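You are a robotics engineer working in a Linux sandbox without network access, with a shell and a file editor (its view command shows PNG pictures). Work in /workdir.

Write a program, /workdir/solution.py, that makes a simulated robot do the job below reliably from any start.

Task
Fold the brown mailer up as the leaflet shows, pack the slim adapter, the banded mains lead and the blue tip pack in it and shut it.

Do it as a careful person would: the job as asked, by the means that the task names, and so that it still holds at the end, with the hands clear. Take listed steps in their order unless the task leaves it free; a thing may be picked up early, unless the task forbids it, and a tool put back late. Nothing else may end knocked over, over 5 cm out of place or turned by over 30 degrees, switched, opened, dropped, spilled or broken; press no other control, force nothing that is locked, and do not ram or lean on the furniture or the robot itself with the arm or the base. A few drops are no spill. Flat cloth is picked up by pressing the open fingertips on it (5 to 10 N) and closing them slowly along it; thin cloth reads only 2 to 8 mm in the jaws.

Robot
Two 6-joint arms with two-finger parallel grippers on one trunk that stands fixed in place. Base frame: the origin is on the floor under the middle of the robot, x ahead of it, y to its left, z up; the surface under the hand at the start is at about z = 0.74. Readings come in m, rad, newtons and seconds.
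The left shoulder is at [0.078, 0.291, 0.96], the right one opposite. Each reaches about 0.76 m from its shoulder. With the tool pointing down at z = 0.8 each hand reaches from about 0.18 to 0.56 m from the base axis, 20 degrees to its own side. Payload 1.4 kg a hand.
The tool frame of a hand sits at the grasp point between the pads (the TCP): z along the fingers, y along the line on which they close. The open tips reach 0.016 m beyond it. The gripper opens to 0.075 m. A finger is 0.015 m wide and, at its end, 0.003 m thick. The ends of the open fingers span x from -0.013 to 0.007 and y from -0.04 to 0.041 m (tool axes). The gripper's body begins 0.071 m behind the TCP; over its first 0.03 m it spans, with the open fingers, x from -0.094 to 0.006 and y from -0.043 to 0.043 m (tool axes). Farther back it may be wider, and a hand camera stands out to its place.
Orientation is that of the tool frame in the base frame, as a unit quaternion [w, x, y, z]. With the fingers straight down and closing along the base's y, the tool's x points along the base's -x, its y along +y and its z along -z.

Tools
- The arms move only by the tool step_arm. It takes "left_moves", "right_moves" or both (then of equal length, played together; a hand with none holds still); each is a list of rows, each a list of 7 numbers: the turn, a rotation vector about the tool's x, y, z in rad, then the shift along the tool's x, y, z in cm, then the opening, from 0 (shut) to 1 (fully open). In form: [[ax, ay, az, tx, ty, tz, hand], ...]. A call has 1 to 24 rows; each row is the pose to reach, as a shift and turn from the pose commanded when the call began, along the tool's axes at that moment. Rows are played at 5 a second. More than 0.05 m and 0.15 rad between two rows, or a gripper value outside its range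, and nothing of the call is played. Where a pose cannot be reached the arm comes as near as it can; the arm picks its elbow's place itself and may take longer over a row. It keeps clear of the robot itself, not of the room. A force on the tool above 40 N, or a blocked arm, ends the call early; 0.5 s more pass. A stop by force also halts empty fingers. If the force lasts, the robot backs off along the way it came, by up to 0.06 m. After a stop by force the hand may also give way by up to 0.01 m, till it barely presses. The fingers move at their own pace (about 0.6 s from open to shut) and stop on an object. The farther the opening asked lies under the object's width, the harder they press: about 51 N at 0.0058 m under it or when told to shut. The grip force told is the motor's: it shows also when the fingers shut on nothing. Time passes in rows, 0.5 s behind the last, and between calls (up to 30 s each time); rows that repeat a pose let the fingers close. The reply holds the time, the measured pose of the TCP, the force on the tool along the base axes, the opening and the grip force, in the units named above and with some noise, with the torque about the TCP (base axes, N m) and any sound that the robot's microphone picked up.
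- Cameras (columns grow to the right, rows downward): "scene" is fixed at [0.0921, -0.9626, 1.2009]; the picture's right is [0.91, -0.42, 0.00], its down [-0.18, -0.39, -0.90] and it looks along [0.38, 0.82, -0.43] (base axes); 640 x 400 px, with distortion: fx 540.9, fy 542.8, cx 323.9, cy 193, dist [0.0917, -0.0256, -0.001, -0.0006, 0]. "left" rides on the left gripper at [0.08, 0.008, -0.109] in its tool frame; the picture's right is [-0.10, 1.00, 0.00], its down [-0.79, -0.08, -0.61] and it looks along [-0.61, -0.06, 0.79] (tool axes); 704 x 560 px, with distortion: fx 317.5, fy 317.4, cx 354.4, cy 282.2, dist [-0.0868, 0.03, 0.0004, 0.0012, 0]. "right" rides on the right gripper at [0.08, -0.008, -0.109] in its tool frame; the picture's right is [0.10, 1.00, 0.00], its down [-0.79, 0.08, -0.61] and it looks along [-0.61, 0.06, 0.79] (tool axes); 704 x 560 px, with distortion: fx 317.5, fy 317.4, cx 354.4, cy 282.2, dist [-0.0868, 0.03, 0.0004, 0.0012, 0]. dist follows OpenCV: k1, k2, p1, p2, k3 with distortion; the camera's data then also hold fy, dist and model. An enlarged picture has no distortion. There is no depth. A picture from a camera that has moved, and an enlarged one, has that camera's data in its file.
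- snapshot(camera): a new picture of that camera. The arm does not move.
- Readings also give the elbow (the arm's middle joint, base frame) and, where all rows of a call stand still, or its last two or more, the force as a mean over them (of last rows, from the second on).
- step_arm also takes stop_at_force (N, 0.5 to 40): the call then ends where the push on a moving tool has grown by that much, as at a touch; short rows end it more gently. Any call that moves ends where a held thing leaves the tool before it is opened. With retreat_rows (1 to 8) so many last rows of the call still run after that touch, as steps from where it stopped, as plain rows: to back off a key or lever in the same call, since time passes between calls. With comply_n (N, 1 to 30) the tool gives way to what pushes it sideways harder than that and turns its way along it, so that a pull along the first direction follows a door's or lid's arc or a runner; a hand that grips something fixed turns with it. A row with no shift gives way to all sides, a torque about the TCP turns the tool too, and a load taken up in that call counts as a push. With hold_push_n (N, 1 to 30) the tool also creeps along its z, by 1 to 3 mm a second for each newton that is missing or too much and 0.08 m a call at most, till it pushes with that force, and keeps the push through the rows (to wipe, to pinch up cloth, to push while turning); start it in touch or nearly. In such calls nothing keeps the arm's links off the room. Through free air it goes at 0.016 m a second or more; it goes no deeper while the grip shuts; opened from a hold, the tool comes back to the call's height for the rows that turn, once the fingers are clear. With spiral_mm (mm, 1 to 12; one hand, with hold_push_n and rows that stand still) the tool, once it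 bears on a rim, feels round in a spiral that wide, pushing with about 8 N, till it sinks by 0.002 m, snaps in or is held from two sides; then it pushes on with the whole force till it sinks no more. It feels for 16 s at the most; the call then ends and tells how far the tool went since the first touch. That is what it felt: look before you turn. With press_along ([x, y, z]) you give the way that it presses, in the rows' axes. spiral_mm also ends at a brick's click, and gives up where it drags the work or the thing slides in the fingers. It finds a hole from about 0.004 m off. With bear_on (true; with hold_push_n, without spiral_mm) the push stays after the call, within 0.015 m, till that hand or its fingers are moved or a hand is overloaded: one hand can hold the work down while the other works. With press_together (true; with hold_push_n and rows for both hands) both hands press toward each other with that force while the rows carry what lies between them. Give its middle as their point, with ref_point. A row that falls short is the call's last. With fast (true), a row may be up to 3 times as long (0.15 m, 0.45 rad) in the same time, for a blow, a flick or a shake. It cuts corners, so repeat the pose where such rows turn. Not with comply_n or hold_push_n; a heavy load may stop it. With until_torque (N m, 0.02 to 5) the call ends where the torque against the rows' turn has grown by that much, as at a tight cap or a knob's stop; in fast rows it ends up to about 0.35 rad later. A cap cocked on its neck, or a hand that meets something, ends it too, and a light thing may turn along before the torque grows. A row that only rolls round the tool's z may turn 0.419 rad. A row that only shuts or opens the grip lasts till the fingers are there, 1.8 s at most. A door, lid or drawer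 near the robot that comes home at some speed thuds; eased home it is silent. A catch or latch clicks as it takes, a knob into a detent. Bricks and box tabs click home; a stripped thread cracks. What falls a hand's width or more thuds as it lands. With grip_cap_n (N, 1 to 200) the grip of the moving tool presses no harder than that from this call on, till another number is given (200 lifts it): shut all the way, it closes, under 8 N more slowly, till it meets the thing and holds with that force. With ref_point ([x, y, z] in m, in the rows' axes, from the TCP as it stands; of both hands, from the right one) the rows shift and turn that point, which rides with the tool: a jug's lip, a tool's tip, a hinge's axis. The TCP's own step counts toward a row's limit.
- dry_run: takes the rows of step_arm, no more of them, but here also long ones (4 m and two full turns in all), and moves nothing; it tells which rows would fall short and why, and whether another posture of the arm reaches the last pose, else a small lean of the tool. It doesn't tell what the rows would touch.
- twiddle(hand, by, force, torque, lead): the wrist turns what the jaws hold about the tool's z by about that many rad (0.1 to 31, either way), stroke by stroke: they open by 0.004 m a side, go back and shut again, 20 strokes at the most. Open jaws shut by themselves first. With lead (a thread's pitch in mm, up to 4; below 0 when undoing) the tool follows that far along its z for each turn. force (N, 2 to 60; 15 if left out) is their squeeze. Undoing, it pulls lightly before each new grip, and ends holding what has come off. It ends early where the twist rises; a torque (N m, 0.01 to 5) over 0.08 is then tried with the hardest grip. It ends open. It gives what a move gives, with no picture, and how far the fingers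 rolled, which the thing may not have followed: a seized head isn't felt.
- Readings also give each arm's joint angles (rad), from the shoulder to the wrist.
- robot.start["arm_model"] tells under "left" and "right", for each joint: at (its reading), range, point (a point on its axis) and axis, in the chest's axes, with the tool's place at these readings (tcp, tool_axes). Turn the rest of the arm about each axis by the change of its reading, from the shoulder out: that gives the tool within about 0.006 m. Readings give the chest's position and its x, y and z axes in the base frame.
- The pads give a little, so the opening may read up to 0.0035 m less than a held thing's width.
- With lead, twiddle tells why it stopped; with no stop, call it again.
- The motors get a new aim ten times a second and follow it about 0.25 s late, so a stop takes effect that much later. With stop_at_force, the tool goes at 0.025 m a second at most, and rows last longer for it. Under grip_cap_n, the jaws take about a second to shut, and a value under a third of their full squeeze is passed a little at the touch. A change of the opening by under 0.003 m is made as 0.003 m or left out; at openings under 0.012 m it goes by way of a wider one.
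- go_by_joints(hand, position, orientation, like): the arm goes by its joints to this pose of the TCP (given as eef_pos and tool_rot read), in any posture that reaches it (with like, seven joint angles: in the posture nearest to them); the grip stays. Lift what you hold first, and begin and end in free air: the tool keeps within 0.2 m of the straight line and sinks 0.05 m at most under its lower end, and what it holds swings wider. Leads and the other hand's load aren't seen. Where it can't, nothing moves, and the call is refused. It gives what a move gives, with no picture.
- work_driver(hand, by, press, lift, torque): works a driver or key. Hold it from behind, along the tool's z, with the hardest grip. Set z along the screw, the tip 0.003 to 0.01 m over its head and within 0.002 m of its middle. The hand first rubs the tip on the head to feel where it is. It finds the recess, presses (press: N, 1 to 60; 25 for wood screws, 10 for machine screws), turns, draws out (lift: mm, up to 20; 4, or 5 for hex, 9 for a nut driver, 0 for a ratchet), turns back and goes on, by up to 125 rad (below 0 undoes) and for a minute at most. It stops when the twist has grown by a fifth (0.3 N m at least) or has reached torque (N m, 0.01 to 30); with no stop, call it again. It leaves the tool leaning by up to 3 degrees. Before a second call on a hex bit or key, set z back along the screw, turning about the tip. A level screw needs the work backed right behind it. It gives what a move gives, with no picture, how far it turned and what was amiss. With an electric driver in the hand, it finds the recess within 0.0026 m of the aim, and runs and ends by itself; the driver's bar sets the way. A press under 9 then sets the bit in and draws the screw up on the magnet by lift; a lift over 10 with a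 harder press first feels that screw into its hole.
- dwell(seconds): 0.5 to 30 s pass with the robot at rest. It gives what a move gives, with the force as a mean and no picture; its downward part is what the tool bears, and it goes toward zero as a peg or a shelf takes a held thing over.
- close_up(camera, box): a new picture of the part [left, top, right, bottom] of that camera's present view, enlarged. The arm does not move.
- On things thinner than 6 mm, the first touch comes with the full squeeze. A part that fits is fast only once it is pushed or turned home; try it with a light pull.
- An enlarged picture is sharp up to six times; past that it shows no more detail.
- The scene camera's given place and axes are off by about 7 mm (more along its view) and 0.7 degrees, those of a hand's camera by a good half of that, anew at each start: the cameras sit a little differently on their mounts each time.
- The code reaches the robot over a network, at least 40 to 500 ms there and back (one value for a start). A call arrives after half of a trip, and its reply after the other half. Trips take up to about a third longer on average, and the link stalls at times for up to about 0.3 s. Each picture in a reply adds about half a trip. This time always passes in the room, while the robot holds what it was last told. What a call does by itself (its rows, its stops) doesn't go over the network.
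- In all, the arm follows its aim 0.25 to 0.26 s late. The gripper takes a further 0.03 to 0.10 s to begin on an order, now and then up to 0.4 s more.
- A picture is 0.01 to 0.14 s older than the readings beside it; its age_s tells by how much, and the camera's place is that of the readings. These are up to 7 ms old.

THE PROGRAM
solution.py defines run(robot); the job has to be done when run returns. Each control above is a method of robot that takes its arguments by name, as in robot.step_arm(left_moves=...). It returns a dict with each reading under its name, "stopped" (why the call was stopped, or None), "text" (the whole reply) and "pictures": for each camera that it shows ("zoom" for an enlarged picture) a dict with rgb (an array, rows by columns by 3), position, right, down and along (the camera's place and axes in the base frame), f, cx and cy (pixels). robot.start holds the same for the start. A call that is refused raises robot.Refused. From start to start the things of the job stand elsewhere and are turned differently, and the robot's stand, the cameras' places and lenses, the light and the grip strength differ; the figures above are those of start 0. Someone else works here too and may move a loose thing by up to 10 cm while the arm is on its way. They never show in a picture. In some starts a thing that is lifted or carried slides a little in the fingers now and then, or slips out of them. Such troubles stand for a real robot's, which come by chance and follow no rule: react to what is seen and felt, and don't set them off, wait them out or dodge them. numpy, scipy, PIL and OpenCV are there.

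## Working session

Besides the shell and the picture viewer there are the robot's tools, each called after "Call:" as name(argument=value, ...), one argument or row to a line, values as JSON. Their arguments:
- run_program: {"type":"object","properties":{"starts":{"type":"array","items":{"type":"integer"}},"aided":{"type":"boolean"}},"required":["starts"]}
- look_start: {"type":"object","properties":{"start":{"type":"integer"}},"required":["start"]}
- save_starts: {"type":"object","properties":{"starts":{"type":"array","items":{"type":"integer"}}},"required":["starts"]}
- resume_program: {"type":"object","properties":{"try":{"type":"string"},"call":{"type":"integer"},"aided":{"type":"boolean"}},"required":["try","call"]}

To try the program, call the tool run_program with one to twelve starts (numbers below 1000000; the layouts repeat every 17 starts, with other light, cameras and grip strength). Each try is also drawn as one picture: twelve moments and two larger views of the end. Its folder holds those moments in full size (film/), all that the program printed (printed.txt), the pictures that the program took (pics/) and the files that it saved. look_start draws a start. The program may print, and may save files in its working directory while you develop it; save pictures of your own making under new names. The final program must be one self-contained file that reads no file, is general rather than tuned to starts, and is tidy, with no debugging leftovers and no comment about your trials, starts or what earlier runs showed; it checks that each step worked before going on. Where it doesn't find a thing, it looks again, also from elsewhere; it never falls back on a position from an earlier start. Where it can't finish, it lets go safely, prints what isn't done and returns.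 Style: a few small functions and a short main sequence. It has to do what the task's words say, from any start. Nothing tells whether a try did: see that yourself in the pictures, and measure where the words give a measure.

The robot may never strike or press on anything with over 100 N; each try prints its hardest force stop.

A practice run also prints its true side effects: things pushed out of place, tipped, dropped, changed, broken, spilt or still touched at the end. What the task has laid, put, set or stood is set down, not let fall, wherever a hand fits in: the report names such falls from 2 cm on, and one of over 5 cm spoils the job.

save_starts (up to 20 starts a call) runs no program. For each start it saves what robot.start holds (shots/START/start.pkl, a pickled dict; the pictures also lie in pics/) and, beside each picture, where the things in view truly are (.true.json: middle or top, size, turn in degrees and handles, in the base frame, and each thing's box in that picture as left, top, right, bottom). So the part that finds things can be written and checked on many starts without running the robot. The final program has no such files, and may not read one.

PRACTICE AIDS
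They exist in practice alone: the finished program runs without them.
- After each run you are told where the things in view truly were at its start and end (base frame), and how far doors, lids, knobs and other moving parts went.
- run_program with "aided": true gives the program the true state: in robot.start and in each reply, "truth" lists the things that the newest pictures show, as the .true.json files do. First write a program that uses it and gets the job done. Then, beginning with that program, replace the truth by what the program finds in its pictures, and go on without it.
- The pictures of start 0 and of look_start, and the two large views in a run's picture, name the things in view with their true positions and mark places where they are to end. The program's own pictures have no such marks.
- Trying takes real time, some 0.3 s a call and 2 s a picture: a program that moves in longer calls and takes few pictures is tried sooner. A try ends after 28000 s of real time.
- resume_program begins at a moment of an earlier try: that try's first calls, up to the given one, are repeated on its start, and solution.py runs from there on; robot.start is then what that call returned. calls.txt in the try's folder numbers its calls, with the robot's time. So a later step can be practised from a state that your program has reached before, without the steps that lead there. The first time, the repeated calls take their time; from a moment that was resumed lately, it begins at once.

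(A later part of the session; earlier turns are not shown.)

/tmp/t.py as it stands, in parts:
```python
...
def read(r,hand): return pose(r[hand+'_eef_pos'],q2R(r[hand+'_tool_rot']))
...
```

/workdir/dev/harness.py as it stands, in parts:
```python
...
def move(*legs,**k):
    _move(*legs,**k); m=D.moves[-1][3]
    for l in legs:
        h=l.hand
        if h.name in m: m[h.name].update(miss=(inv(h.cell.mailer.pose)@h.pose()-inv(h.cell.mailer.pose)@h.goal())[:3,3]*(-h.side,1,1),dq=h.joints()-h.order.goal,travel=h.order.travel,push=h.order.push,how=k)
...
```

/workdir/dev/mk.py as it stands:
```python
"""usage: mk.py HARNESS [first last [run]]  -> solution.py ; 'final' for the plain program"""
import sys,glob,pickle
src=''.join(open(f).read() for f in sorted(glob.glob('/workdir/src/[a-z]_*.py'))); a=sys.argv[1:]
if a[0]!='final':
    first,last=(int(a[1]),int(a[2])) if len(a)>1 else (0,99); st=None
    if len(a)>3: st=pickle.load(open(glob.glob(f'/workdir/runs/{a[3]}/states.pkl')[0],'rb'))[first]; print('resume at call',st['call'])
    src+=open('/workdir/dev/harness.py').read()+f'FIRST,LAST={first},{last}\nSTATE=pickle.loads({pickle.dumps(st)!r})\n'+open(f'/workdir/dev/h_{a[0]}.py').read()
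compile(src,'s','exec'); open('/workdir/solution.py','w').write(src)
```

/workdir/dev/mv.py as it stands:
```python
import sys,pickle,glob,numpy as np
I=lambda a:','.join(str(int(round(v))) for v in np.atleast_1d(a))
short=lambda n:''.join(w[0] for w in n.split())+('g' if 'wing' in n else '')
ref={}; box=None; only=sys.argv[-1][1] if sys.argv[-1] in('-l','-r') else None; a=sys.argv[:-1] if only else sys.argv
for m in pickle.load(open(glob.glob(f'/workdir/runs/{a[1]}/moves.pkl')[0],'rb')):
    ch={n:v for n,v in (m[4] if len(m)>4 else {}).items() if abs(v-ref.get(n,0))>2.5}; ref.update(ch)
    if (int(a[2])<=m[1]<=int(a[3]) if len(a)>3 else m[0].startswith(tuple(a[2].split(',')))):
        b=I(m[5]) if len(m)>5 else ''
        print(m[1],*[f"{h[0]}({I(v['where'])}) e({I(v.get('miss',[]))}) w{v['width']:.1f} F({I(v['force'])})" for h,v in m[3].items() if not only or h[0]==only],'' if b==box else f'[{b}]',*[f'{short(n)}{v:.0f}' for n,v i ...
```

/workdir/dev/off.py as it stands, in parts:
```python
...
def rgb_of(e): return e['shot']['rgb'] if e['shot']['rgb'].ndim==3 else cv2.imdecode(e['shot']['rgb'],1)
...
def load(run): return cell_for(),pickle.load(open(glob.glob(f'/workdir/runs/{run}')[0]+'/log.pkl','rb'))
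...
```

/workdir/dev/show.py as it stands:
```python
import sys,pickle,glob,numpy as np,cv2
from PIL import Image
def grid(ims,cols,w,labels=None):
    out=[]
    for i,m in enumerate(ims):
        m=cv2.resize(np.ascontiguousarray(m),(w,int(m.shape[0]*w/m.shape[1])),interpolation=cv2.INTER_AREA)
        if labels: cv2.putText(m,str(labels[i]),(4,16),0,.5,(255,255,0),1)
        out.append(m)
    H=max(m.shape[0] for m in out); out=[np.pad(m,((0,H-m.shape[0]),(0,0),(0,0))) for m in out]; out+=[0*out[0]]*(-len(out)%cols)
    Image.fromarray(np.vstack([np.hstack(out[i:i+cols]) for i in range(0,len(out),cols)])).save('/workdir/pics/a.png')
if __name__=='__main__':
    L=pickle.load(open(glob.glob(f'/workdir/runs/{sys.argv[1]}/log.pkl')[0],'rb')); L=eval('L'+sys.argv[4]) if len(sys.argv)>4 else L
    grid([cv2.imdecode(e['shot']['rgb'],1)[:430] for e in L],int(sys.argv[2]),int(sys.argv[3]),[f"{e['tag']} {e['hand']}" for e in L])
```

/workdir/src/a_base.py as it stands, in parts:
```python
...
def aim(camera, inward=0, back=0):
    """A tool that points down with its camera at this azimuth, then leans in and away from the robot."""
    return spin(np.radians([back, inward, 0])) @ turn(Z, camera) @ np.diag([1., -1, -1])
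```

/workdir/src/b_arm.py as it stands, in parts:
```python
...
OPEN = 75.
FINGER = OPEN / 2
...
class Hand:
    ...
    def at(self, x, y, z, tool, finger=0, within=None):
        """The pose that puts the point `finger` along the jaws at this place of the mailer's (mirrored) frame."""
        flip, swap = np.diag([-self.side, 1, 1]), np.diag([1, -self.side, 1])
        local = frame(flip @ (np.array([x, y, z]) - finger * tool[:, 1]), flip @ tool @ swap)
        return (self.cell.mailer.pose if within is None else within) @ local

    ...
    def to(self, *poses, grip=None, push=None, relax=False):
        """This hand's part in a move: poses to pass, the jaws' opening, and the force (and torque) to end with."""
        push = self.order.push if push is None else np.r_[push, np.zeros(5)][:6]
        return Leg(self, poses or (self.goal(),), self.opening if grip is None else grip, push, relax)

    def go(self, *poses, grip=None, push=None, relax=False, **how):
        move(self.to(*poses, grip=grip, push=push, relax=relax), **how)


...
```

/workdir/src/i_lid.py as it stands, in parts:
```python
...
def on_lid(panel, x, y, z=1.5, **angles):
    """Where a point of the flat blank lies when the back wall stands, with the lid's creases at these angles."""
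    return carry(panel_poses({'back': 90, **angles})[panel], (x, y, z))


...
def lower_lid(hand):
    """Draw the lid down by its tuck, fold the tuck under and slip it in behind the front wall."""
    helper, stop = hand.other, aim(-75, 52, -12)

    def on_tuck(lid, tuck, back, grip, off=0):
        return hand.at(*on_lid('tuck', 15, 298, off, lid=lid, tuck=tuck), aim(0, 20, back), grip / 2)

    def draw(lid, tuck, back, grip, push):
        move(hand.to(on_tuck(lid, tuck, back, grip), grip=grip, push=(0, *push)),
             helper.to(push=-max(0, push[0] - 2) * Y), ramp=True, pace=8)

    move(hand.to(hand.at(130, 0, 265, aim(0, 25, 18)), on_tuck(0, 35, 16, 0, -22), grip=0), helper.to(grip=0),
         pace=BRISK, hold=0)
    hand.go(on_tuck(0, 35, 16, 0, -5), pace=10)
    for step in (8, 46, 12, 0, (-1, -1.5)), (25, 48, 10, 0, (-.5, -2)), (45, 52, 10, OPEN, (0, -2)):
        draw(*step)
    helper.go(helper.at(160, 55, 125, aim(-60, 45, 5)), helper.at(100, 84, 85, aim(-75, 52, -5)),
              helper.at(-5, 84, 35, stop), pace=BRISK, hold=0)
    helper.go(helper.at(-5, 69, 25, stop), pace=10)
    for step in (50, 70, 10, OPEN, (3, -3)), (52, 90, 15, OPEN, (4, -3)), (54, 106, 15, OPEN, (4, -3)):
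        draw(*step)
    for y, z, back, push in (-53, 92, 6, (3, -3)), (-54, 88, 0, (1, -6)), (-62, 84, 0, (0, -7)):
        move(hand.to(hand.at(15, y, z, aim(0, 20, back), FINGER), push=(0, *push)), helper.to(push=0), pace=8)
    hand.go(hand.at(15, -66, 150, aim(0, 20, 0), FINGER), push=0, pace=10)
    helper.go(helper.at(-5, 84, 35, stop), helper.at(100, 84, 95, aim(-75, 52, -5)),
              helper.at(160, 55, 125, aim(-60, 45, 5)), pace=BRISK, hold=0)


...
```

View /workdir/runs/092_start7/film.png

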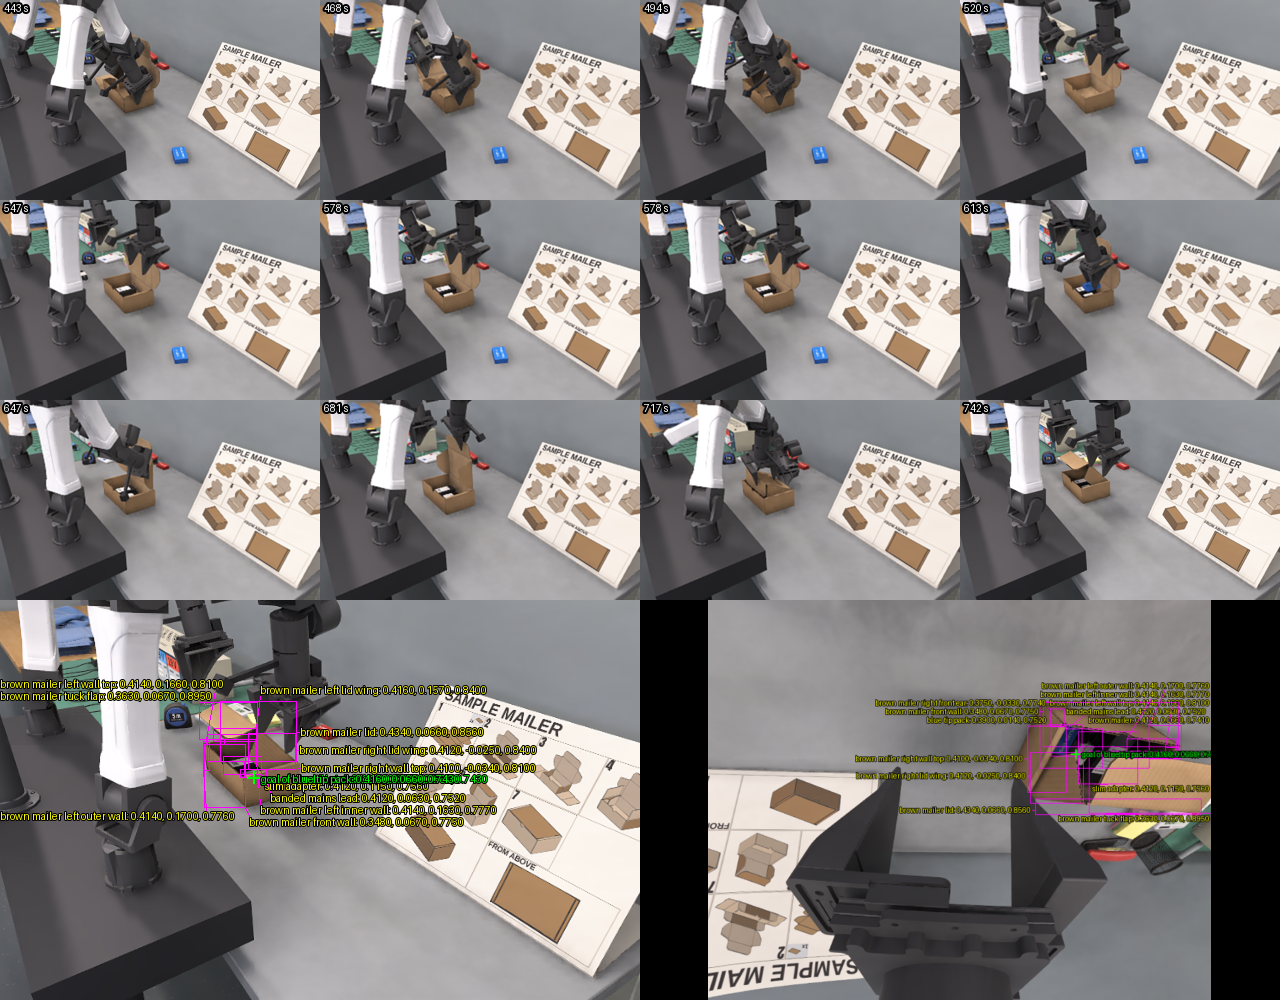

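```bash
cd /workdir; grep -l "tuck" runs/*/solution.py | tail -25 | tr '\n' ' '; grep -n "^def " dev/exp.py | tr '\n' ' '
```

```text
runs/078_start5/solution.py runs/078_start8/solution.py runs/078_start9/solution.py runs/079_start10/solution.py runs/079_start5/solution.py runs/079_start9/solution.py runs/080_start10/solution.py runs/080_start5/solution.py runs/080_start9/solution.py runs/081_start0/solution.py runs/082_start0/solution.py runs/083_start10/solution.py runs/083_start13/solution.py runs/083_start7/solution.py runs/084_start10/solution.py runs/085_start10/solution.py runs/086_start10/solution.py runs/086_start13/solution.py runs/086_start7/solution.py runs/087_start7/solution.py runs/088_start7/solution.py runs/089_start7/solution.py runs/090_start7/solution.py runs/091_start7/solution.py runs/092_start7/solution.py 2:def ori(az,lean=0,toward=0): 5:def tip(x,y,z,R,off=(0,0,.014)): 8:def fB(*f): return B[:3,:3]@f 10:def state(A,r=None,full=False): 21:def tippos(A,h,off=(0,0,.014)): return (1000*(inv(B)@A.true(h)@[*off,1])[:3]).round(1) 22:def rep(A,tag,*hs): print(A.n,tag,*[f"{h[0]}({','.join('%.1f'%v for v in tippos(A,h))}) P({','.join('%.1f'%v for v in B[:3,:3].T@A.push(h))})" for h in hs],'::',state(A)) 23:def look(A,name,w=110,at=(0,0,30)): 28:def sync(A): 37:def run(robot): 43:def aim(az,inward=0,back=0): return rv(np.radians([back,inward,0]))@Rz(az)@np.diag([1.,-1,-1]) 44:def at(h,x,y,z,R,fy=0,F=None): 48:def fH(h,x,y,z): return B[:3,:3]@[-SIDE[h]*x,y,z] 49:def where(A,h,fy=0): 52:def rp(A,tag,*hs): 61:def press(A,h,x,y,R,n,fy=0,z=3): 65:def unpress(A,h,up=40): 68:def trick(A,h,x,y,d,R,fy,L,top,holder=None,N=11,D=7,tries=3,skew=0,name='front wall',step=.006): 81:def arcB(th,r,x=72,off=6): 83:def mount(h): 85:def tipzoom(A,h,fy,name,w=50,x=.003): 88:def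 ang(A,n='front wall'): 91:def slow(A,h,x,y,d,o,fy,L,g,name,zs,n1=6,skew=0,step=.003): 100:def wrench(T,f,fy,h): 102:def pinch(A,h,x,y,d,R0,top,name,W=16,N=5.5,gap=3,lean=3,fwd=0): 114:def edge(th,L,s,lam): 118:def sweep(A,h,hinge,d,R,fy,upto,ft,g=None,rend=50,name=None,dth=15,fr0=2.5,slide=45): 133:def fear(A,h,g): 146:def bear(A,h,g): 156:def earpt(th,y=106,z=46): 160:def raiseB(A,h,g): 176:def roll(A,h,g,y=-12,b=24,W=20): 197:def itempose(A,n,fallback=None): 201:def pack(A,h,n,c,yaw,x,y,off,b=15,z=9): 211:def hinge(p,axis,deg): o=pose(np.array([*p,1.5])/1000); return o@pose(R=rv(np.radians(deg)*np.array([*axis,0.])))@inv(o) 212:def lidT(lid,Bw=90): return hinge((0,64),(1,0),Bw)@hinge((0,132),(1,0),lid) 213:def tuckT(lid,t): return lidT(lid)@hinge((0,256),(1,0),t) 214:def wingT(lid,w): return lidT(lid)@hinge((91.9,0),(0,-1),w) 215:def pt(T,x,y,z=1.5): return 1000*(T@[x/1000,y/1000,z/1000,1])[:3] 216:def on(h,T,x,y,lam): 219:def tuckfold(A,h): 226:def wings(A,lam=60,top=112): 236:def die(A,u=205): 245:def shut(A,h,g,x=15,s=42): 253:def home(A,h,g,x=15): 
```

```bash
cd /workdir; for r in runs/06[0-9]_start0 runs/07[0-6]_start0; do echo "$r: $(grep -c . $r/printed.txt) $(tail -1 $r/printed.txt | cut -c1-150)"; done
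```

```text
runs/060_start0: 17    0.0374 0.1 [89.9, 72.8, 106.3]
runs/061_start0: 18    look top box 0,0,1 y-92 t0 | LBear 93 | Rtop 86 | LFear 90 | Rin 94 | Rout 90 | RFear 90 | B 91
runs/062_start0: 27 RuntimeError: stopped
runs/063_start0: 14    0.0374 0.2 [89.7, 79.9, 99.5] lam 0.1
runs/064_start0: 29    look rolled box 5,-2,1 y-95 t0 | Rin 99 | Rout 90 | Lout 89 | LFear 90 | Lin 115 | RFear 90 | Rtop 82 | Ltop 49 | LBear 90 | F 88 | B 90
runs/065_start0: 17    look top box 0,0,1 y-95 t0 | Rin 99 | Rout 90 | RFear 90 | Rtop 82 | Lin 75 | Ltop 34 | LFear 90 | Lout 51 | LBear 90 | F 88
runs/066_start0: 23    look rolled box 4,0,1 y-95 t0 | LFear 90 | Rin 98 | Rout 90 | RFear 90 | Lout 90 | Lin 99 | Rtop 82 | Ltop 80 | LBear 90 | F 88 | B 90
runs/067_start0: 19    look packed box -21,14,1 y-96 t0 | Ltop 81 | LFear 90 | Lout 90 | Lin 98 | Rtop 81 | LBear 90 | RFear 90 | Rout 90 | Rin 98
runs/068_start0: 31    look lower box 5,11,1 y-90 t0 | Ltop 81 | Rtop 81 | RFear 90 | LFear 90 | Lwing 53 | Lout 90 | Lin 98 | Rout 90 | Rin 98 | Rwing 54 | F 90
runs/069_start0: 31    look lower box 23,-83,1 y-109 t0
runs/070_start0: 33 RuntimeError: unreachable left 7 [ 0.021   0.7394  1.1127  1.5369  0.7969 -2.0361] [0.4808 0.1994 0.9305]
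runs/071_start0: 32 RuntimeError: stopped
runs/072_start0: 47 RuntimeError: unreachable left 3 None [0.5022 0.1434 0.8739]
runs/073_start0: 20 RuntimeError: unreachable right 7 None [ 0.479  -0.0133  0.993 ]
runs/074_start0: 22 box -0,1,1 y-94 t0 | B 90 | tuckflap 94 | lid 56 | F 91 | Rwing 97 | LBear 90 | RBear 90 | Rtop 81 | Lin 98 | RFear 90 | Rin 98
runs/075_start0: 12 box 1,-31,1 y-98 t0 | B 91 | lid 73 | tuckflap 102 | Rwing 97 | F 90 | Rtop 81 | LBear 90 | RFear 90 | Rin 98 | Rout 90 | RBear 90
runs/076_start0: 13 box -0,0,1 y-98 t0 | lid 91 | Rtop 81 | F 89 | tuckflap 89 | B 91 | Rwing 97 | RFear 90 | Rin 98 | Ltop 81 | Rout 90 | Lwing 96 | Lin 98
```

```bash
cd /workdir; sed -n '245,270p' dev/exp.py | cut -c1-260; for r in 074 075 076; do echo == $r; sed -n '/^def main/,$p' runs/${r}_start0/solution.py | cut -c1-260; done; cut -c1-210 runs/074_start0/printed.txt | tail -12;  cut -c1-200 runs/075_start0/printed.txt; cut -c1-200 runs/076_start0/printed.txt
```

```text
def shut(A,h,g,x=15,s=42):
    o=aim(-75,52,-12)
    Q=lambda l,t,b,w,z=0:at(h,*pt(tuckT(l,t),x,256+s,z),aim(0,20,b),37.5*w)
    A.move({h:[at(h,130,0,265,aim(0,25,18)),Q(0,35,16,0,-22)]},grip={h:0,g:0},hold=0,**FAST); A.move({h:Q(0,35,16,0,-5)},step=.01); rp(A,'near',h,g)
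    for l,t,b,w,f in((8,46,12,0,(-1,-1.5)),(25,48,10,0,(-.5,-2)),(45,52,10,1,(0,-2)),(50,70,10,1,(3,-3)),(52,90,15,1,(4,-3)),(54,106,15,1,(4,-3))):
        if l==50: A.move({g:[at(g,160,55,125,aim(-60,45,5)),at(g,100,84,85,aim(-75,52,-5)),at(g,-5,84,35,o)]},hold=0,**FAST); A.move({g:at(g,-5,69,25,o)},step=.01); rp(A,'stop',g)
        A.move({h:Q(l,t,b,w)},grip={h:w},ramp=True,force={h:fH(h,0,*f),g:fH(g,0,-max(0,f[0]-2),0)},step=.008); rp(A,f'l{l}t{t}',(h,37.5*w),g)
    home(A,h,g,x)
def home(A,h,g,x=15):
    for y,z,b,f in((-53,92,6,(3,-3)),(-54,88,0,(1,-6)),(-62,84,0,(0,-7)),(-80,80,0,(-1,-7)),(-105,76,0,(-1,-7)),(-115,70,0,(0,-10))):
        A.move({h:at(h,x,y,z,aim(0,20,b),37.5)},force={h:fH(h,0,*f),g:Z3},step=.008); rp(A,f'y{y}z{z}',(h,37.5),(h,-37.5))
    A.move({h:at(h,x,-115,110,aim(0,20,0),37.5)},force={h:Z3},step=.01); rp(A,'up',h)
== 074
def main(A):
    h=R_; shut(A,R_,L_)
    A.move({h:at(h,15,-80,110,aim(0,20,12),37.5)},force={h:Z3,L_:Z3},step=.01); rp(A,'let',h)
    A.move({h:at(h,15,-75,160,aim(0,20,12),37.5)},step=.02); A.move({h:at(h,15,-40,150,aim(0,20,10))},grip={h:0},hold=3); rp(A,'over',h)
    for y,z in((-40,105),(-45,85),(-48,72)):
        A.move({h:at(h,15,y,z,aim(0,20,10))},force={h:[0,0,-4]},step=.01); rp(A,'press',h)
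    A.move({},force={h:[0,0,-10]},least=3); rp(A,'press',h)
    A.move({h:at(h,15,-48,110,aim(0,20,10))},force={h:Z3},step=.01); rp(A,'up',h); look(A,'shut',at=(0,0,60),w=120); A.call('dwell',seconds=5);  look(A,'shut',at=(0,0,60),w=120); print(state(A,full=True))
== 075
def main(A):
    h,g=R_,L_
    A.move({h:at(h,*pt(tuckT(54,106),15,298,0),aim(0,20,15),37.5)},force={h:fH(h,0,4,-3),g:fH(g,0,-2,0)},step=.008); rp(A,'t106',(h,37.5))
    home(A,h,g)
    look(A,'shut',at=(0,0,60),w=100); A.call('dwell',seconds=10);  look(A,'shut',at=(0,0,60),w=100); print(state(A,full=True))
== 076
def main(A):
    h,g=R_,L_
    A.move({h:at(h,25,-30,135,aim(0,20,10)),g:at(g,60,120,90,aim(-75,52,0))},grip={h:0},hold=3); rp(A,'over',h)
    for y,z,f in((-34,98,2),(-38,85,3),(-40,75,4),(-40,70,6),(-40,70,12)):
        A.move({h:at(h,25,y,z,aim(0,20,10))},force={h:[0,0,-f]},step=.008); rp(A,'press',h)
    look(A,'shut',at=(0,0,60),w=100)
    A.move({},force={h:[0,0,-2]},least=3); rp(A,'ease',h)
    A.move({h:at(h,25,-40,120,aim(0,20,10))},force={h:Z3},step=.005); rp(A,'up',h)
    look(A,'shut',at=(0,0,60),w=100); A.call('dwell',seconds=10);  look(A,'shut',at=(0,0,60),w=100); print(state(A,full=True))
311 611s l67t106 r(17.2,-50.0,77.0) P(-2,5,-6) l(-6.7,68.9,23.8) P(0,-2,1) :: box 0,-2,1 y-96 t0 | tuckflap 115
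   look in box 0,-2,1 y-96 t0 | lid 60
313 614s let r(14.4,-40.3,118.4) P(1,-1,3) :: box 0,-3,1 y-96 t0 | tuckflap 87 | lid 49
315 617s over r(15.4,-40.1,151.8) P(-2,2,-4) :: box 0,-2,1 y-96 t0 | tuckflap 68 | lid 47
316 619s press r(23.7,-61.7,92.0) P(-1,3,-4) :: box 3,1,1 y-93 t0 | tuckflap 71 | lid 76
317 621s press r(25.0,-65.5,72.8) P(-1,3,-5) :: box 3,1,1 y-93 t0 | lid 83
318 622s press r(27.9,-68.6,59.9) P(-1,3,-5) :: box 3,1,1 y-93 t0 | tuckflap 74 | F 91
319 624s press r(39.5,-75.1,44.9) P(1,2,-4) :: box 3,1,1 y-93 t0 | tuckflap 77
320 626s up r(20.8,-58.5,105.3) P(1,1,4) :: box -0,1,1 y-94 t0 | tuckflap 94 | lid 56
   look shut box -0,1,1 y-94 t0
   look shut box -0,1,1 y-94 t0
box -0,1,1 y-94 t0 | B 90 | tuckflap 94 | lid 56 | F 91 | Rwing 97 | LBear 90 | RBear 90 | Rtop 81 | Lin 98 | RFear 90 | Rin 98
   B [0.379, 0.015, 0.741] -96.0
309 608s t106 r(18.9,-53.7,97.5) P(-0,5,-4) :: box -0,0,1 y-96 t0 | B 91 | tuckflap 106 | lid 54 | Rwing 97 | Rtop 81 | F 90 | LBear 90 | RBear 90 | Rin 98 | Lin 98 | RFear 90
310 609s y-53z92 r(18.3,-50.7,88.7) P(-0,2,-3) r(20.4,23.8,97.0) P(-0,2,-3) :: box -0,0,1 y-96 t0 | lid 57 | tuckflap 112 | Rout 90
311 611s y-54z88 r(17.5,-50.0,90.3) P(-1,1,-8) r(18.1,24.9,92.4) P(-1,1,-8) :: box -0,0,1 y-96 t0 | tuckflap 114
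312 612s y-62z84 r(15.8,-55.9,85.3) P(-1,-0,-8) r(15.7,19.1,87.8) P(-1,-0,-8) :: box -0,0,1 y-96 t0 | lid 66 | tuckflap 113
313 614s y-80z80 r(14.7,-58.7,78.7) P(-1,-4,-6) r(14.5,16.0,85.2) P(-1,-4,-6) :: box -0,0,1 y-96 t0 | lid 70
314 616s y-105z76 r(12.8,-79.7,75.1) P(-0,-5,-6) r(13.4,-5.1,82.8) P(-0,-5,-6) :: box -2,-19,1 y-97 t0 | lid 73 | tuckflap 111
315 618s y-115z70 r(13.2,-81.3,69.1) P(-1,-5,-9) r(13.7,-7.1,79.7) P(-1,-5,-9) :: box -2,-19,1 y-97 t0 | lid 76
316 620s up r(17.6,-68.5,109.3) P(1,-2,4) :: box 1,-31,1 y-98 t0 | lid 73 | tuckflap 102
   look shut box 1,-31,1 y-98 t0
   look shut box 1,-31,1 y-98 t0
box 1,-31,1 y-98 t0 | B 91 | lid 73 | tuckflap 102 | Rwing 97 | F 90 | Rtop 81 | LBear 90 | RFear 90 | Rin 98 | Rout 90 | RBear 90
   B [0.348, 0.017, 0.741] -98.6
317 622s over r(24.9,-29.1,133.8) P(0,-1,2) :: box -0,0,1 y-98 t0 | lid 73 | tuckflap 102 | Rwing 97 | Rtop 81 | B 91 | F 90 | Ltop 81 | Lwing 96 | Rin 98 | RFear 90 | Lin 98 | Lout 90
318 624s press r(29.9,-36.2,92.9) P(-1,1,-3) :: box -0,0,1 y-98 t0 | lid 77 | tuckflap 100 | Rout 90
319 626s press r(29.6,-38.7,80.6) P(-1,0,-4) :: box -0,0,1 y-98 t0 | lid 84 | tuckflap 95
320 627s press r(29.5,-39.8,69.4) P(-0,-0,-4) :: box -0,0,1 y-98 t0 | lid 90 | tuckflap 90
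321 628s press r(29.6,-40.9,67.1) P(-1,1,-8) :: box -0,0,1 y-98 t0
322 630s press r(29.7,-42.8,66.1) P(-1,1,-13) :: box -0,0,1 y-98 t0
   look shut box -0,0,1 y-98 t0
324 632s ease r(29.8,-39.5,67.7) P(-2,1,-5) :: box -0,0,1 y-98 t0
325 636s up r(27.1,-37.0,116.9) P(2,-2,5) :: box -0,0,1 y-98 t0
   look shut box -0,0,1 y-98 t0
   look shut box -0,0,1 y-98 t0
box -0,0,1 y-98 t0 | lid 91 | Rtop 81 | F 89 | tuckflap 89 | B 91 | Rwing 97 | RFear 90 | Rin 98 | Ltop 81 | Rout 90 | Lwing 96 | Lin 98
```

```bash
cd /workdir; python3 - <<'E'
p='src/i_lid.py'; s=open(p).read()
a=s.index("    for y, z, back, push in (-53, 92, 6"); b=s.index("    helper.go(helper.at(-5, 84, 35, stop), helper.at(100, 84, 95")
s=s[:a]+'''    for y, z, back, ahead, down in ((-53, 92, 6, 3, 3), (-54, 88, 0, 2, 8), (-57, 83, 0, 1, 12), (-61, 78, -2, 0, 15),
                                    (-64, 74, -2, 0, 18)):
        move(hand.to(hand.at(15, y, z, aim(0, 20, back), FINGER), push=(0, ahead, -down, -FINGER * down)),
             helper.to(push=0), pace=8, least=2)
    hand.go(push=0, least=3, hold=0)
    hand.go(hand.at(15, -70, 150, aim(0, 20, 0), FINGER), pace=12)
'''+s[b:]
open(p,'w').write(s)
E
python3 dev/mk.py truth 34 99 092_start7
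```

```text
resume at call 460
```

Call:
resume_program(
  try="092_start7",
  call=460,
  aided=true,
)

```text
start 7: the program ran to its end; ended at 745 s after 32 calls; force stops 0; side effects: none; picture: runs/093_start7/film.png
truly, at the start (base frame, m): brown mailer middle [0.348, -0.08, 0.741], turned -88.0 degrees; slim adapter middle [0.368, 0.275, 0.753], turned -109.0 degrees; brown mailer inside top [0.352, -0.08, 0.743], turned -88.0 degrees; banded mains lead middle [0.486, 0.251, 0.749], turned 69.0 degrees; blue tip pack middle [0.344, -0.424, 0.749], turned -116.0 degrees; brown mailer right front ear middle [0.255, -0.212, 0.741], turned to -0.0 degrees (shut 90.0, open 0.0); brown mailer right outer wall middle [0.352, -0.217, 0.741], turned to 0.0 degrees (shut 90.0, open 0.0); brown mailer front wall middle [0.25, -0.083, 0.741], turned to 0.0 degrees (shut 90.0, open 0.0); brown mailer right wall top middle [0.353, -0.254, 0.741], turned to 0.0 degrees (shut 90.0, open 0.0); brown mailer left front ear middle [0.247, 0.046, 0.741], turned to -0.0 degrees (shut 90.0, open 0.0); brown mailer left wall top middle [0.342, 0.095, 0.741], turned to 0.0 degrees (shut 90.0, open 0.0); brown mailer right inner wall middle [0.355, -0.291, 0.741], turned to 0.0 degrees (shut 90.0, open 0.0); brown mailer left inner wall middle [0.341, 0.132, 0.741], turned to 0.0 degrees (shut 90.0, open 0.0); brown mailer left outer wall middle [0.343, 0.058, 0.741], turned to 0.0 degrees (shut 90.0, open 0.0); brown mailer right back ear middle [0.449, -0.205, 0.741], turned to 0.0 degrees (shut 90.0, open 0.0); brown mailer back wall middle [0.446, -0.076, 0.741], turned to -0.0 degrees (shut 90.0, open 0.0)
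truly, at the end (base frame, m): brown mailer right wall top middle [0.381, -0.116, 0.81], turned to 81.7 degrees (shut 90.0, open 0.0); brown mailer left wall top middle [0.38, 0.085, 0.81], turned to 80.4 degrees (shut 90.0, open 0.0); brown mailer right front ear middle [0.345, -0.116, 0.775], turned to 89.6 degrees (shut 90.0, open 0.0); brown mailer right lid wing middle [0.382, -0.106, 0.782], turned to 92.2 degrees (shut 90.0, open 0.0); brown mailer right outer wall middle [0.381, -0.119, 0.776], turned to 89.7 degrees (shut 90.0, open 0.0); brown mailer right inner wall middle [0.381, -0.112, 0.777], turned to 97.6 degrees (shut 90.0, open 0.0); brown mailer left front ear middle [0.344, 0.084, 0.775], turned to 89.6 degrees (shut 90.0, open 0.0); brown mailer left outer wall middle [0.38, 0.088, 0.776], turned to 89.7 degrees (shut 90.0, open 0.0); brown mailer left lid wing middle [0.38, 0.075, 0.782], turned to 92.8 degrees (shut 90.0, open 0.0); brown mailer left inner wall middle [0.38, 0.081, 0.777], turned to 98.9 degrees (shut 90.0, open 0.0); brown mailer lid middle [0.381, -0.015, 0.807], turned to 91.4 degrees (shut 90.0, open 0.0); brown mailer front wall middle [0.316, -0.016, 0.775], turned to 89.3 degrees (shut 90.0, open 0.0); brown mailer tuck flap middle [0.319, -0.016, 0.774], turned to 88.2 degrees (shut 90.0, open 0.0); brown mailer back wall middle [0.444, -0.015, 0.776], turned to 90.8 degrees (shut 90.0, open 0.0); tape measure middle [0.395, 0.475, 0.773], turned -20.0 degrees; sticky notes middle [0.59, 0.34, 0.765], turned -104.0 degrees
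truly, parts that move: brown mailer right front ear turns from 90 (shut) to 0 (open) degrees: -0 at the start, -0 to 89.6 on the way, 89.6 at the end; brown mailer right outer wall turns from 90 (shut) to 0 (open) degrees: 0 at the start, 0 to 89.7 on the way, 89.7 at the end; brown mailer front wall turns from 90 (shut) to 0 (open) degrees: 0 at the start, 0 to 89.5 on the way, 89.3 at the end; brown mailer right wall top turns from 90 (shut) to 0 (open) degrees: 0 at the start, 0 to 81.7 on the way, 81.7 at the end; brown mailer left front ear turns from 90 (shut) to 0 (open) degrees: -0 at the start, -0 to 89.6 on the way, 89.6 at the end; brown mailer left wall top turns from 90 (shut) to 0 (open) degrees: 0 at the start, 0 to 80.4 on the way, 80.4 at the end; brown mailer right inner wall turns from 90 (shut) to 0 (open) degrees: 0 at the start, 0 to 98.2 on the way, 97.6 at the end; brown mailer left inner wall turns from 90 (shut) to 0 (open) degrees: 0 at the start, 0 to 99.4 on the way, 98.9 at the end
34.lower_lid:r 481 [ 0.   0.  -0.2] l63 t104
35.press_lid:r 492 [ 0.  0. -0.] l91 t88
t 745 calls 492 real 189
```

```bash
cd /workdir/dev; python3 mv.py 093_start7 34.,35. -r
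```

```text
461 r(7,59,241) e(-7,1,-1) w0.0 F(-3,-4,-4) [0,0,0] f89 b90 t33 rfe90 rbe90 row90 rwt82 riw98 rwg92 lfe90 lbe90 low90 lwt80 liw99 lwg93
462 r(15,43,231) e(0,-2,-1) w0.0 F(5,3,2) 
463 r(13,13,217) e(-2,0,-1) w0.0 F(5,1,2)  l11 t37
464 r(14,-28,193) e(-1,0,-3) w0.0 F(5,2,3)  l29 t41
465 r(15,-38,157) e(-1,-10,-3) w75.0 F(-1,0,4) [1,0,0] l47 t50
466 
467 
468 r(16,-40,132) e(0,-9,-3) w75.0 F(-2,-1,6)  l53 t64
469 r(17,-28,119) e(0,-4,-4) w75.0 F(0,3,1)  t90
470 r(17,-15,110) e(-1,1,-3) w75.0 F(-6,-1,2)  t110
471 r(16,-14,95) e(0,1,-1) w75.0 F(-7,-2,3)  l59
472 r(15,-12,94) e(0,5,6) w75.0 F(-7,-2,10)  t115
473 r(14,-16,89) e(0,4,6) w75.0 F(-3,-1,18)  l66
474 r(17,-16,89) e(1,7,12) w75.0 F(-6,-3,21) 
475 r(15,-19,85) e(1,8,13) w75.0 F(-4,-2,25) 
476 r(14,-15,89) e(-1,11,16) w75.0 F(0,-1,12) [0,0,0]
477 r(17,-30,150) e(2,2,0) w75.0 F(0,-1,-2)  l63 t104
478 
479 r(168,-41,201) e(2,1,1) w75.0 F(1,0,-2) 
482 r(23,-32,135) e(0,0,0) w0.0 F(0,1,2) 
483 r(27,-38,95) e(1,-4,-3) w0.0 F(-1,0,5)  l78 t99
484 r(27,-40,81) e(2,-2,-4) w0.0 F(1,0,4)  l86 t94
485 r(27,-40,71) e(2,0,-4) w0.0 F(1,0,4)  l91 t88
486 r(26,-41,71) e(1,-1,1) w0.0 F(0,-2,9) 
487 r(27,-41,70) e(2,-1,0) w0.0 F(0,-1,14) 
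488 r(26,-40,71) e(1,0,1) w0.0 F(0,-1,11) 
489 r(26,-38,122) e(0,2,2) w0.0 F(-1,0,-2) 
490 r(166,-37,203) e(1,3,3) w75.0 F(-1,0,-2) 
```

```bash
cd /workdir; python3 - <<'E'
p='src/i_lid.py'; s=open(p).read()
a=s.index("    for step in (50, 70, 10, OPEN"); b=s.index("    helper.go(helper.at(-5, 84, 35, stop), helper.at(100, 84, 95")
s=s[:a]+'''    for lid, tuck, back, ahead, down in ((50, 70, 10, 3.5, 3), (52, 90, 15, 4.5, 3), (54, 108, 15, 5, 3),
                                         (60, 113, 18, 5, 3.5), (66, 113, 22, 5, 4), (73, 110, 26, 4.5, 5)):
        draw(lid, tuck, back, OPEN, (ahead, -down))
    move(hand.to(on_tuck(72, 100, 26, OPEN, -6), push=0), helper.to(push=0), pace=6, hold=0)
    hand.go(hand.at(15, -72, 150, aim(0, 20, 20), FINGER), hold=0)
'''+s[b:]
s=s.replace("on_lid('tuck', 15, 298, off,","on_lid('tuck', 15, 290, off,")
open(p,'w').write(s)
E
python3 dev/mk.py truth 34 99 092_start7
```

```text
resume at call 460
```

Call:
resume_program(
  try="092_start7",
  call=460,
  aided=true,
)

```text
start 7: the program ran to its end; ended at 742 s after 30 calls; force stops 0; side effects: none; picture: runs/094_start7/film.png
truly, at the start (base frame, m): brown mailer middle [0.348, -0.08, 0.741], turned -88.0 degrees; slim adapter middle [0.368, 0.275, 0.753], turned -109.0 degrees; brown mailer inside top [0.352, -0.08, 0.743], turned -88.0 degrees; banded mains lead middle [0.486, 0.251, 0.749], turned 69.0 degrees; blue tip pack middle [0.344, -0.424, 0.749], turned -116.0 degrees; brown mailer right front ear middle [0.255, -0.212, 0.741], turned to -0.0 degrees (shut 90.0, open 0.0); brown mailer right outer wall middle [0.352, -0.217, 0.741], turned to 0.0 degrees (shut 90.0, open 0.0); brown mailer front wall middle [0.25, -0.083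, 0.741], turned to 0.0 degrees (shut 90.0, open 0.0); brown mailer right wall top middle [0.353, -0.254, 0.741], turned to 0.0 degrees (shut 90.0, open 0.0); brown mailer left front ear middle [0.247, 0.046, 0.741], turned to -0.0 degrees (shut 90.0, open 0.0); brown mailer left wall top middle [0.342, 0.095, 0.741], turned to 0.0 degrees (shut 90.0, open 0.0); brown mailer right inner wall middle [0.355, -0.291, 0.741], turned to 0.0 degrees (shut 90.0, open 0.0); brown mailer left inner wall middle [0.341, 0.132, 0.741], turned to 0.0 degrees (shut 90.0, open 0.0); brown mailer left outer wall middle [0.343, 0.058, 0.741], turned to 0.0 degrees (shut 90.0, open 0.0); brown mailer right back ear middle [0.449, -0.205, 0.741], turned to 0.0 degrees (shut 90.0, open 0.0); brown mailer back wall middle [0.446, -0.076, 0.741], turned to -0.0 degrees (shut 90.0, open 0.0)
truly, at the end (base frame, m): brown mailer right wall top middle [0.379, -0.117, 0.81], turned to 81.6 degrees (shut 90.0, open 0.0); brown mailer left wall top middle [0.378, 0.084, 0.81], turned to 80.2 degrees (shut 90.0, open 0.0); brown mailer right front ear middle [0.343, -0.117, 0.775], turned to 89.6 degrees (shut 90.0, open 0.0); brown mailer right lid wing middle [0.38, -0.107, 0.782], turned to 92.2 degrees (shut 90.0, open 0.0); brown mailer right outer wall middle [0.379, -0.12, 0.776], turned to 89.7 degrees (shut 90.0, open 0.0); brown mailer right inner wall middle [0.379, -0.113, 0.777], turned to 97.7 degrees (shut 90.0, open 0.0); brown mailer left front ear middle [0.342, 0.084, 0.775], turned to 89.6 degrees (shut 90.0, open 0.0); brown mailer left outer wall middle [0.378, 0.087, 0.776], turned to 89.7 degrees (shut 90.0, open 0.0); brown mailer left lid wing middle [0.379, 0.074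, 0.782], turned to 92.8 degrees (shut 90.0, open 0.0); brown mailer left inner wall middle [0.378, 0.08, 0.777], turned to 99.1 degrees (shut 90.0, open 0.0); brown mailer lid middle [0.379, -0.016, 0.807], turned to 91.5 degrees (shut 90.0, open 0.0); brown mailer front wall middle [0.314, -0.017, 0.775], turned to 89.3 degrees (shut 90.0, open 0.0); brown mailer tuck flap middle [0.317, -0.017, 0.774], turned to 88.1 degrees (shut 90.0, open 0.0); brown mailer back wall middle [0.442, -0.016, 0.776], turned to 90.6 degrees (shut 90.0, open 0.0); sticky notes middle [0.59, 0.34, 0.765], turned -104.0 degrees; tape measure middle [0.395, 0.475, 0.773], turned -20.0 degrees
truly, parts that move: brown mailer right front ear turns from 90 (shut) to 0 (open) degrees: -0 at the start, -0 to 89.6 on the way, 89.6 at the end; brown mailer right outer wall turns from 90 (shut) to 0 (open) degrees: 0 at the start, 0 to 89.7 on the way, 89.7 at the end; brown mailer front wall turns from 90 (shut) to 0 (open) degrees: 0 at the start, 0 to 89.5 on the way, 89.3 at the end; brown mailer right wall top turns from 90 (shut) to 0 (open) degrees: 0 at the start, 0 to 81.6 on the way, 81.6 at the end; brown mailer left front ear turns from 90 (shut) to 0 (open) degrees: -0 at the start, -0 to 89.6 on the way, 89.6 at the end; brown mailer left wall top turns from 90 (shut) to 0 (open) degrees: 0 at the start, 0 to 80.2 on the way, 80.2 at the end; brown mailer right inner wall turns from 90 (shut) to 0 (open) degrees: 0 at the start, 0 to 97.8 on the way, 97.7 at the end; brown mailer left inner wall turns from 90 (shut) to 0 (open) degrees: 0 at the start, 0 to 99.1 on the way, 99.1 at the end
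34.lower_lid:r 479 [ 1.  -2.  -0.2] l73 t100
35.press_lid:r 490 [ 0. -0. -0.] l92 t88
t 742 calls 490 real 44
```

```bash
cd /workdir/dev; python3 mv.py 094_start7 34.,35. -r
```

```text
461 r(10,62,234) e(-4,-1,-1) w0.0 F(-4,-4,-3) [0,0,0] f89 b90 t33 rfe90 rbe90 row90 rwt82 riw98 rwg92 lfe90 lbe90 low90 lwt80 liw99 lwg93
462 r(14,49,225) e(-1,-1,-1) w0.0 F(4,3,2) 
463 r(14,19,212) e(0,0,-1) w0.0 F(4,2,2)  l12
464 r(15,-22,190) e(0,-2,-3) w0.0 F(5,3,2)  l30 t38
465 r(15,-31,158) e(-1,-10,-3) w75.0 F(-1,0,4) [1,-1,-1] l48 t47
466 
467 [1,-1,0]
468 r(16,-33,136) e(0,-9,-4) w75.0 F(-3,-1,6)  l54 t61
469 r(17,-30,124) e(0,-11,-6) w75.0 F(-1,2,4)  l58 t76
470 r(18,-14,116) e(0,-3,-4) w75.0 F(-8,-2,4)  t108
471 r(17,-16,105) e(0,-2,-4) w75.0 F(0,3,2)  l64 t112
472 r(18,-18,93) e(0,-2,-6) w75.0 F(0,4,1)  l71
473 r(20,-22,83) e(2,-1,-5) w75.0 F(-1,1,3)  l76 t108
474 r(18,-30,90) e(0,2,-1) w75.0 F(3,2,-1)  l73 t100
475 r(14,-31,167) e(-4,5,5) w75.0 F(-1,0,-2) [1,-2,0]
476 
477 r(165,-41,202) e(1,1,2) w75.0 F(-4,0,-3) 
480 r(23,-32,133) e(-1,-1,-2) w0.0 F(0,0,2) [0,0,0]
481 r(29,-40,95) e(4,-6,-3) w0.0 F(1,-1,3)  l80 t98
482 r(29,-42,81) e(4,-4,-4) w0.0 F(0,0,3)  l87 t93
483 r(29,-43,71) e(4,-3,-4) w0.0 F(1,-1,5)  l92 t88
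484 r(29,-43,70) e(4,-3,0) w0.0 F(0,-2,12) 
485 r(29,-44,70) e(4,-4,0) w0.0 F(0,-2,14) 
486 r(28,-43,71) e(3,-3,1) w0.0 F(-1,-2,10) 
487 r(25,-37,121) e(0,2,1) w0.0 F(0,1,-3) 
488 r(167,-36,199) e(3,3,-1) w75.0 F(0,0,-2) 
```

```bash
cd /workdir; python3 - <<'E'
p='src/i_lid.py'; s=open(p).read()
s=s.replace("((50, 70, 10, 3.5, 3), (52, 90, 15, 4.5, 3), (54, 108, 15, 5, 3),","((48, 70, 10, 4, 2), (50, 92, 15, 5, 2), (52, 110, 15, 5.5, 2.5),")
open(p,'w').write(s)
E
cd dev; cat > t32.py <<'E'
exec(open('off.py').read())
ims=[];lab=[]
for run,tags in ('086_start7',('3.','6.','7.','8.','9.','11.','14.')),('091_start7',('22.','27.')),('092_start7',('31.','32.','33.','34.')),('094_start7',('34.','35.')):
    c,L=load(run)
    for t in tags:
        e=[e for e in L if 'true' in e and e['tag'].startswith(t)][-1]
        ims.append(rgb_of(e)[:400,100:704] if e['hand']=='right' else rgb_of(e)[:400,:604]); lab.append(e['tag']+' '+e['hand'])
grid(ims,4,440,lab)
E
python3 t32.py; cut -c1-150 ../runs/086_start7/printed.txt ../runs/086_start13/printed.txt | grep -v "^  "
```

```text
station [385.   0. -90.] at [389.2  -5.8 -88.6] gauge [-0.8  0.2  0.3] 2 [8, 10]
2.gauge: 72 [0. 0. 0.] 
3.prise_flap:r 82 [ 1. -0. -0.] riw16
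4.prise_back_ear:r 92 [ 1.  -0.   0.3] rbe15
5.prise_flap:l 102 [-1.   0.  -0.3] liw13
6.prise_back_ear:l 112 [-0.  0.  0.] lbe15
7.prise_front:r 122 [-0.  -2.  -0.3] f11
8.raise_front:r 140 [ 0.  0. -0.] f43
9.raise_front:r 161 [0. 1. 0.] f75 rfe-3 lfe-3
10.fold_front_ear:r 181 [-0.  0.  0.] f67 rfe86
11.fold_front_ear:l 201 [-0.  0.  0.] lfe89
12.fold_back_ear:r 221 [-0.  0.  0.] rbe91
13.fold_back_ear:l 241 [-0.  0.  0.] lbe91
15.half_rest:r 256 [-0.1 -7.   0.3] b89 lbe87
17.half_rest:r 261 [4.2 8.9 4.2] f75 lbe83
22.half_rest:l 292 [-6.6  4.6  0.3] f82 rfe90 row90 rwt58 riw122
26.let_go_wall:l 326 [ 21.7 -14.2   4.5] f75 b42 rfe86 rbe86 row51 rwt30 riw71 lfe52 lbe91 low8 lwt51 liw20
27.pack:s 345 [0. 0. 0.] 
FAIL 28.pack:b 355 ['pack:1029', 'set_down:1480', 'set_down:966', 'go:277', 'move:1427', 'move:339'] Trouble('the left arm fell short')
t 528 calls 355 real 580
station [368.  60. -90.] at [370.6  59.8 -89.9] gauge [-6.4  0.8  0.1] 3 [8, 10, 10]
2.gauge: 125 [ 0.  0. -0.] 
3.prise_flap:r 135 [ 1.  0. -0.] riw15
4.prise_back_ear:r 145 [0.  0.  0.3] rbe14
5.prise_flap:l 155 [-1.   0.  -0.3] liw15
6.prise_back_ear:l 165 [ 2. -1. -0.] lbe15
7.prise_front:r 175 [ 0.  -2.  -0.3] f12
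8.raise_front:r 194 [-0.  0.  0.] f44
9.raise_front:r 214 [ 0.  0. -0.] f73
10.fold_front_ear:r 234 [-0.   1.   0.3] f66 rfe87
11.fold_front_ear:l 254 [ 1. -0. -0.] lfe86
12.fold_back_ear:r 274 [-0.  0. -0.] rbe90
13.fold_back_ear:l 294 [-1.  0. -0.] lbe92
15.half_rest:r 309 [ 1.  -8.  -1.1] b90 lbe89 low3
17.half_rest:r 314 [4.8 9.1 4.2] f74 lbe85
22.half_rest:l 347 [-10.9   2.6  -1.6] f82 rfe90 row90 rwt58 riw122 lbe88
26.let_go_wall:l 385 [-18.9 -34.5  -3.2] f79 b79 rfe86 row50 rwt33 riw72 low52 lwt30 liw69
27.pack:s 404 [ 0.  0. -0.] f74 b44 low43
FAIL 28.pack:b 471 ['pack:1029', 'set_down:1480', 'set_down:966', 'go:277', 'move:1427', 'move:339'] Trouble('the left arm fell short')
t 678 calls 471 real 756Traceback (most recent call last):
  File "/workdir/dev/t32.py", line 6, in <module>
    e=[e for e in L if 'true' in e and e['tag'].startswith(t)][-1]
      ~~~~~~~~~~~~~~~~~~~~~~~~~~~~~~~~~~~~~~~~~~~~~~~~~~~~~~~~^^^^
IndexError: list index out of range
```

View /workdir/pics/a.png

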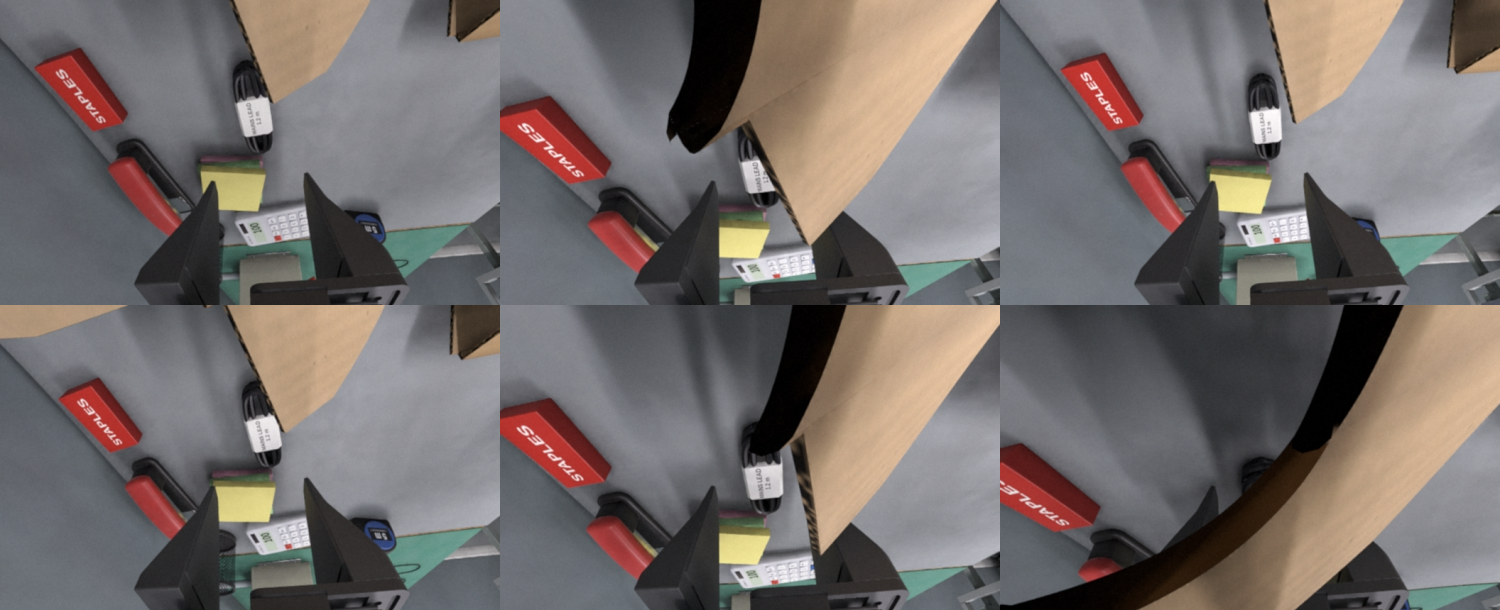

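```bash
cd /workdir/dev; sed -i "s/'11.','14.'/'11.','13.'/" t32.py; rm ../pics/a.png; python3 t32.py
```

```text
(no output)
```

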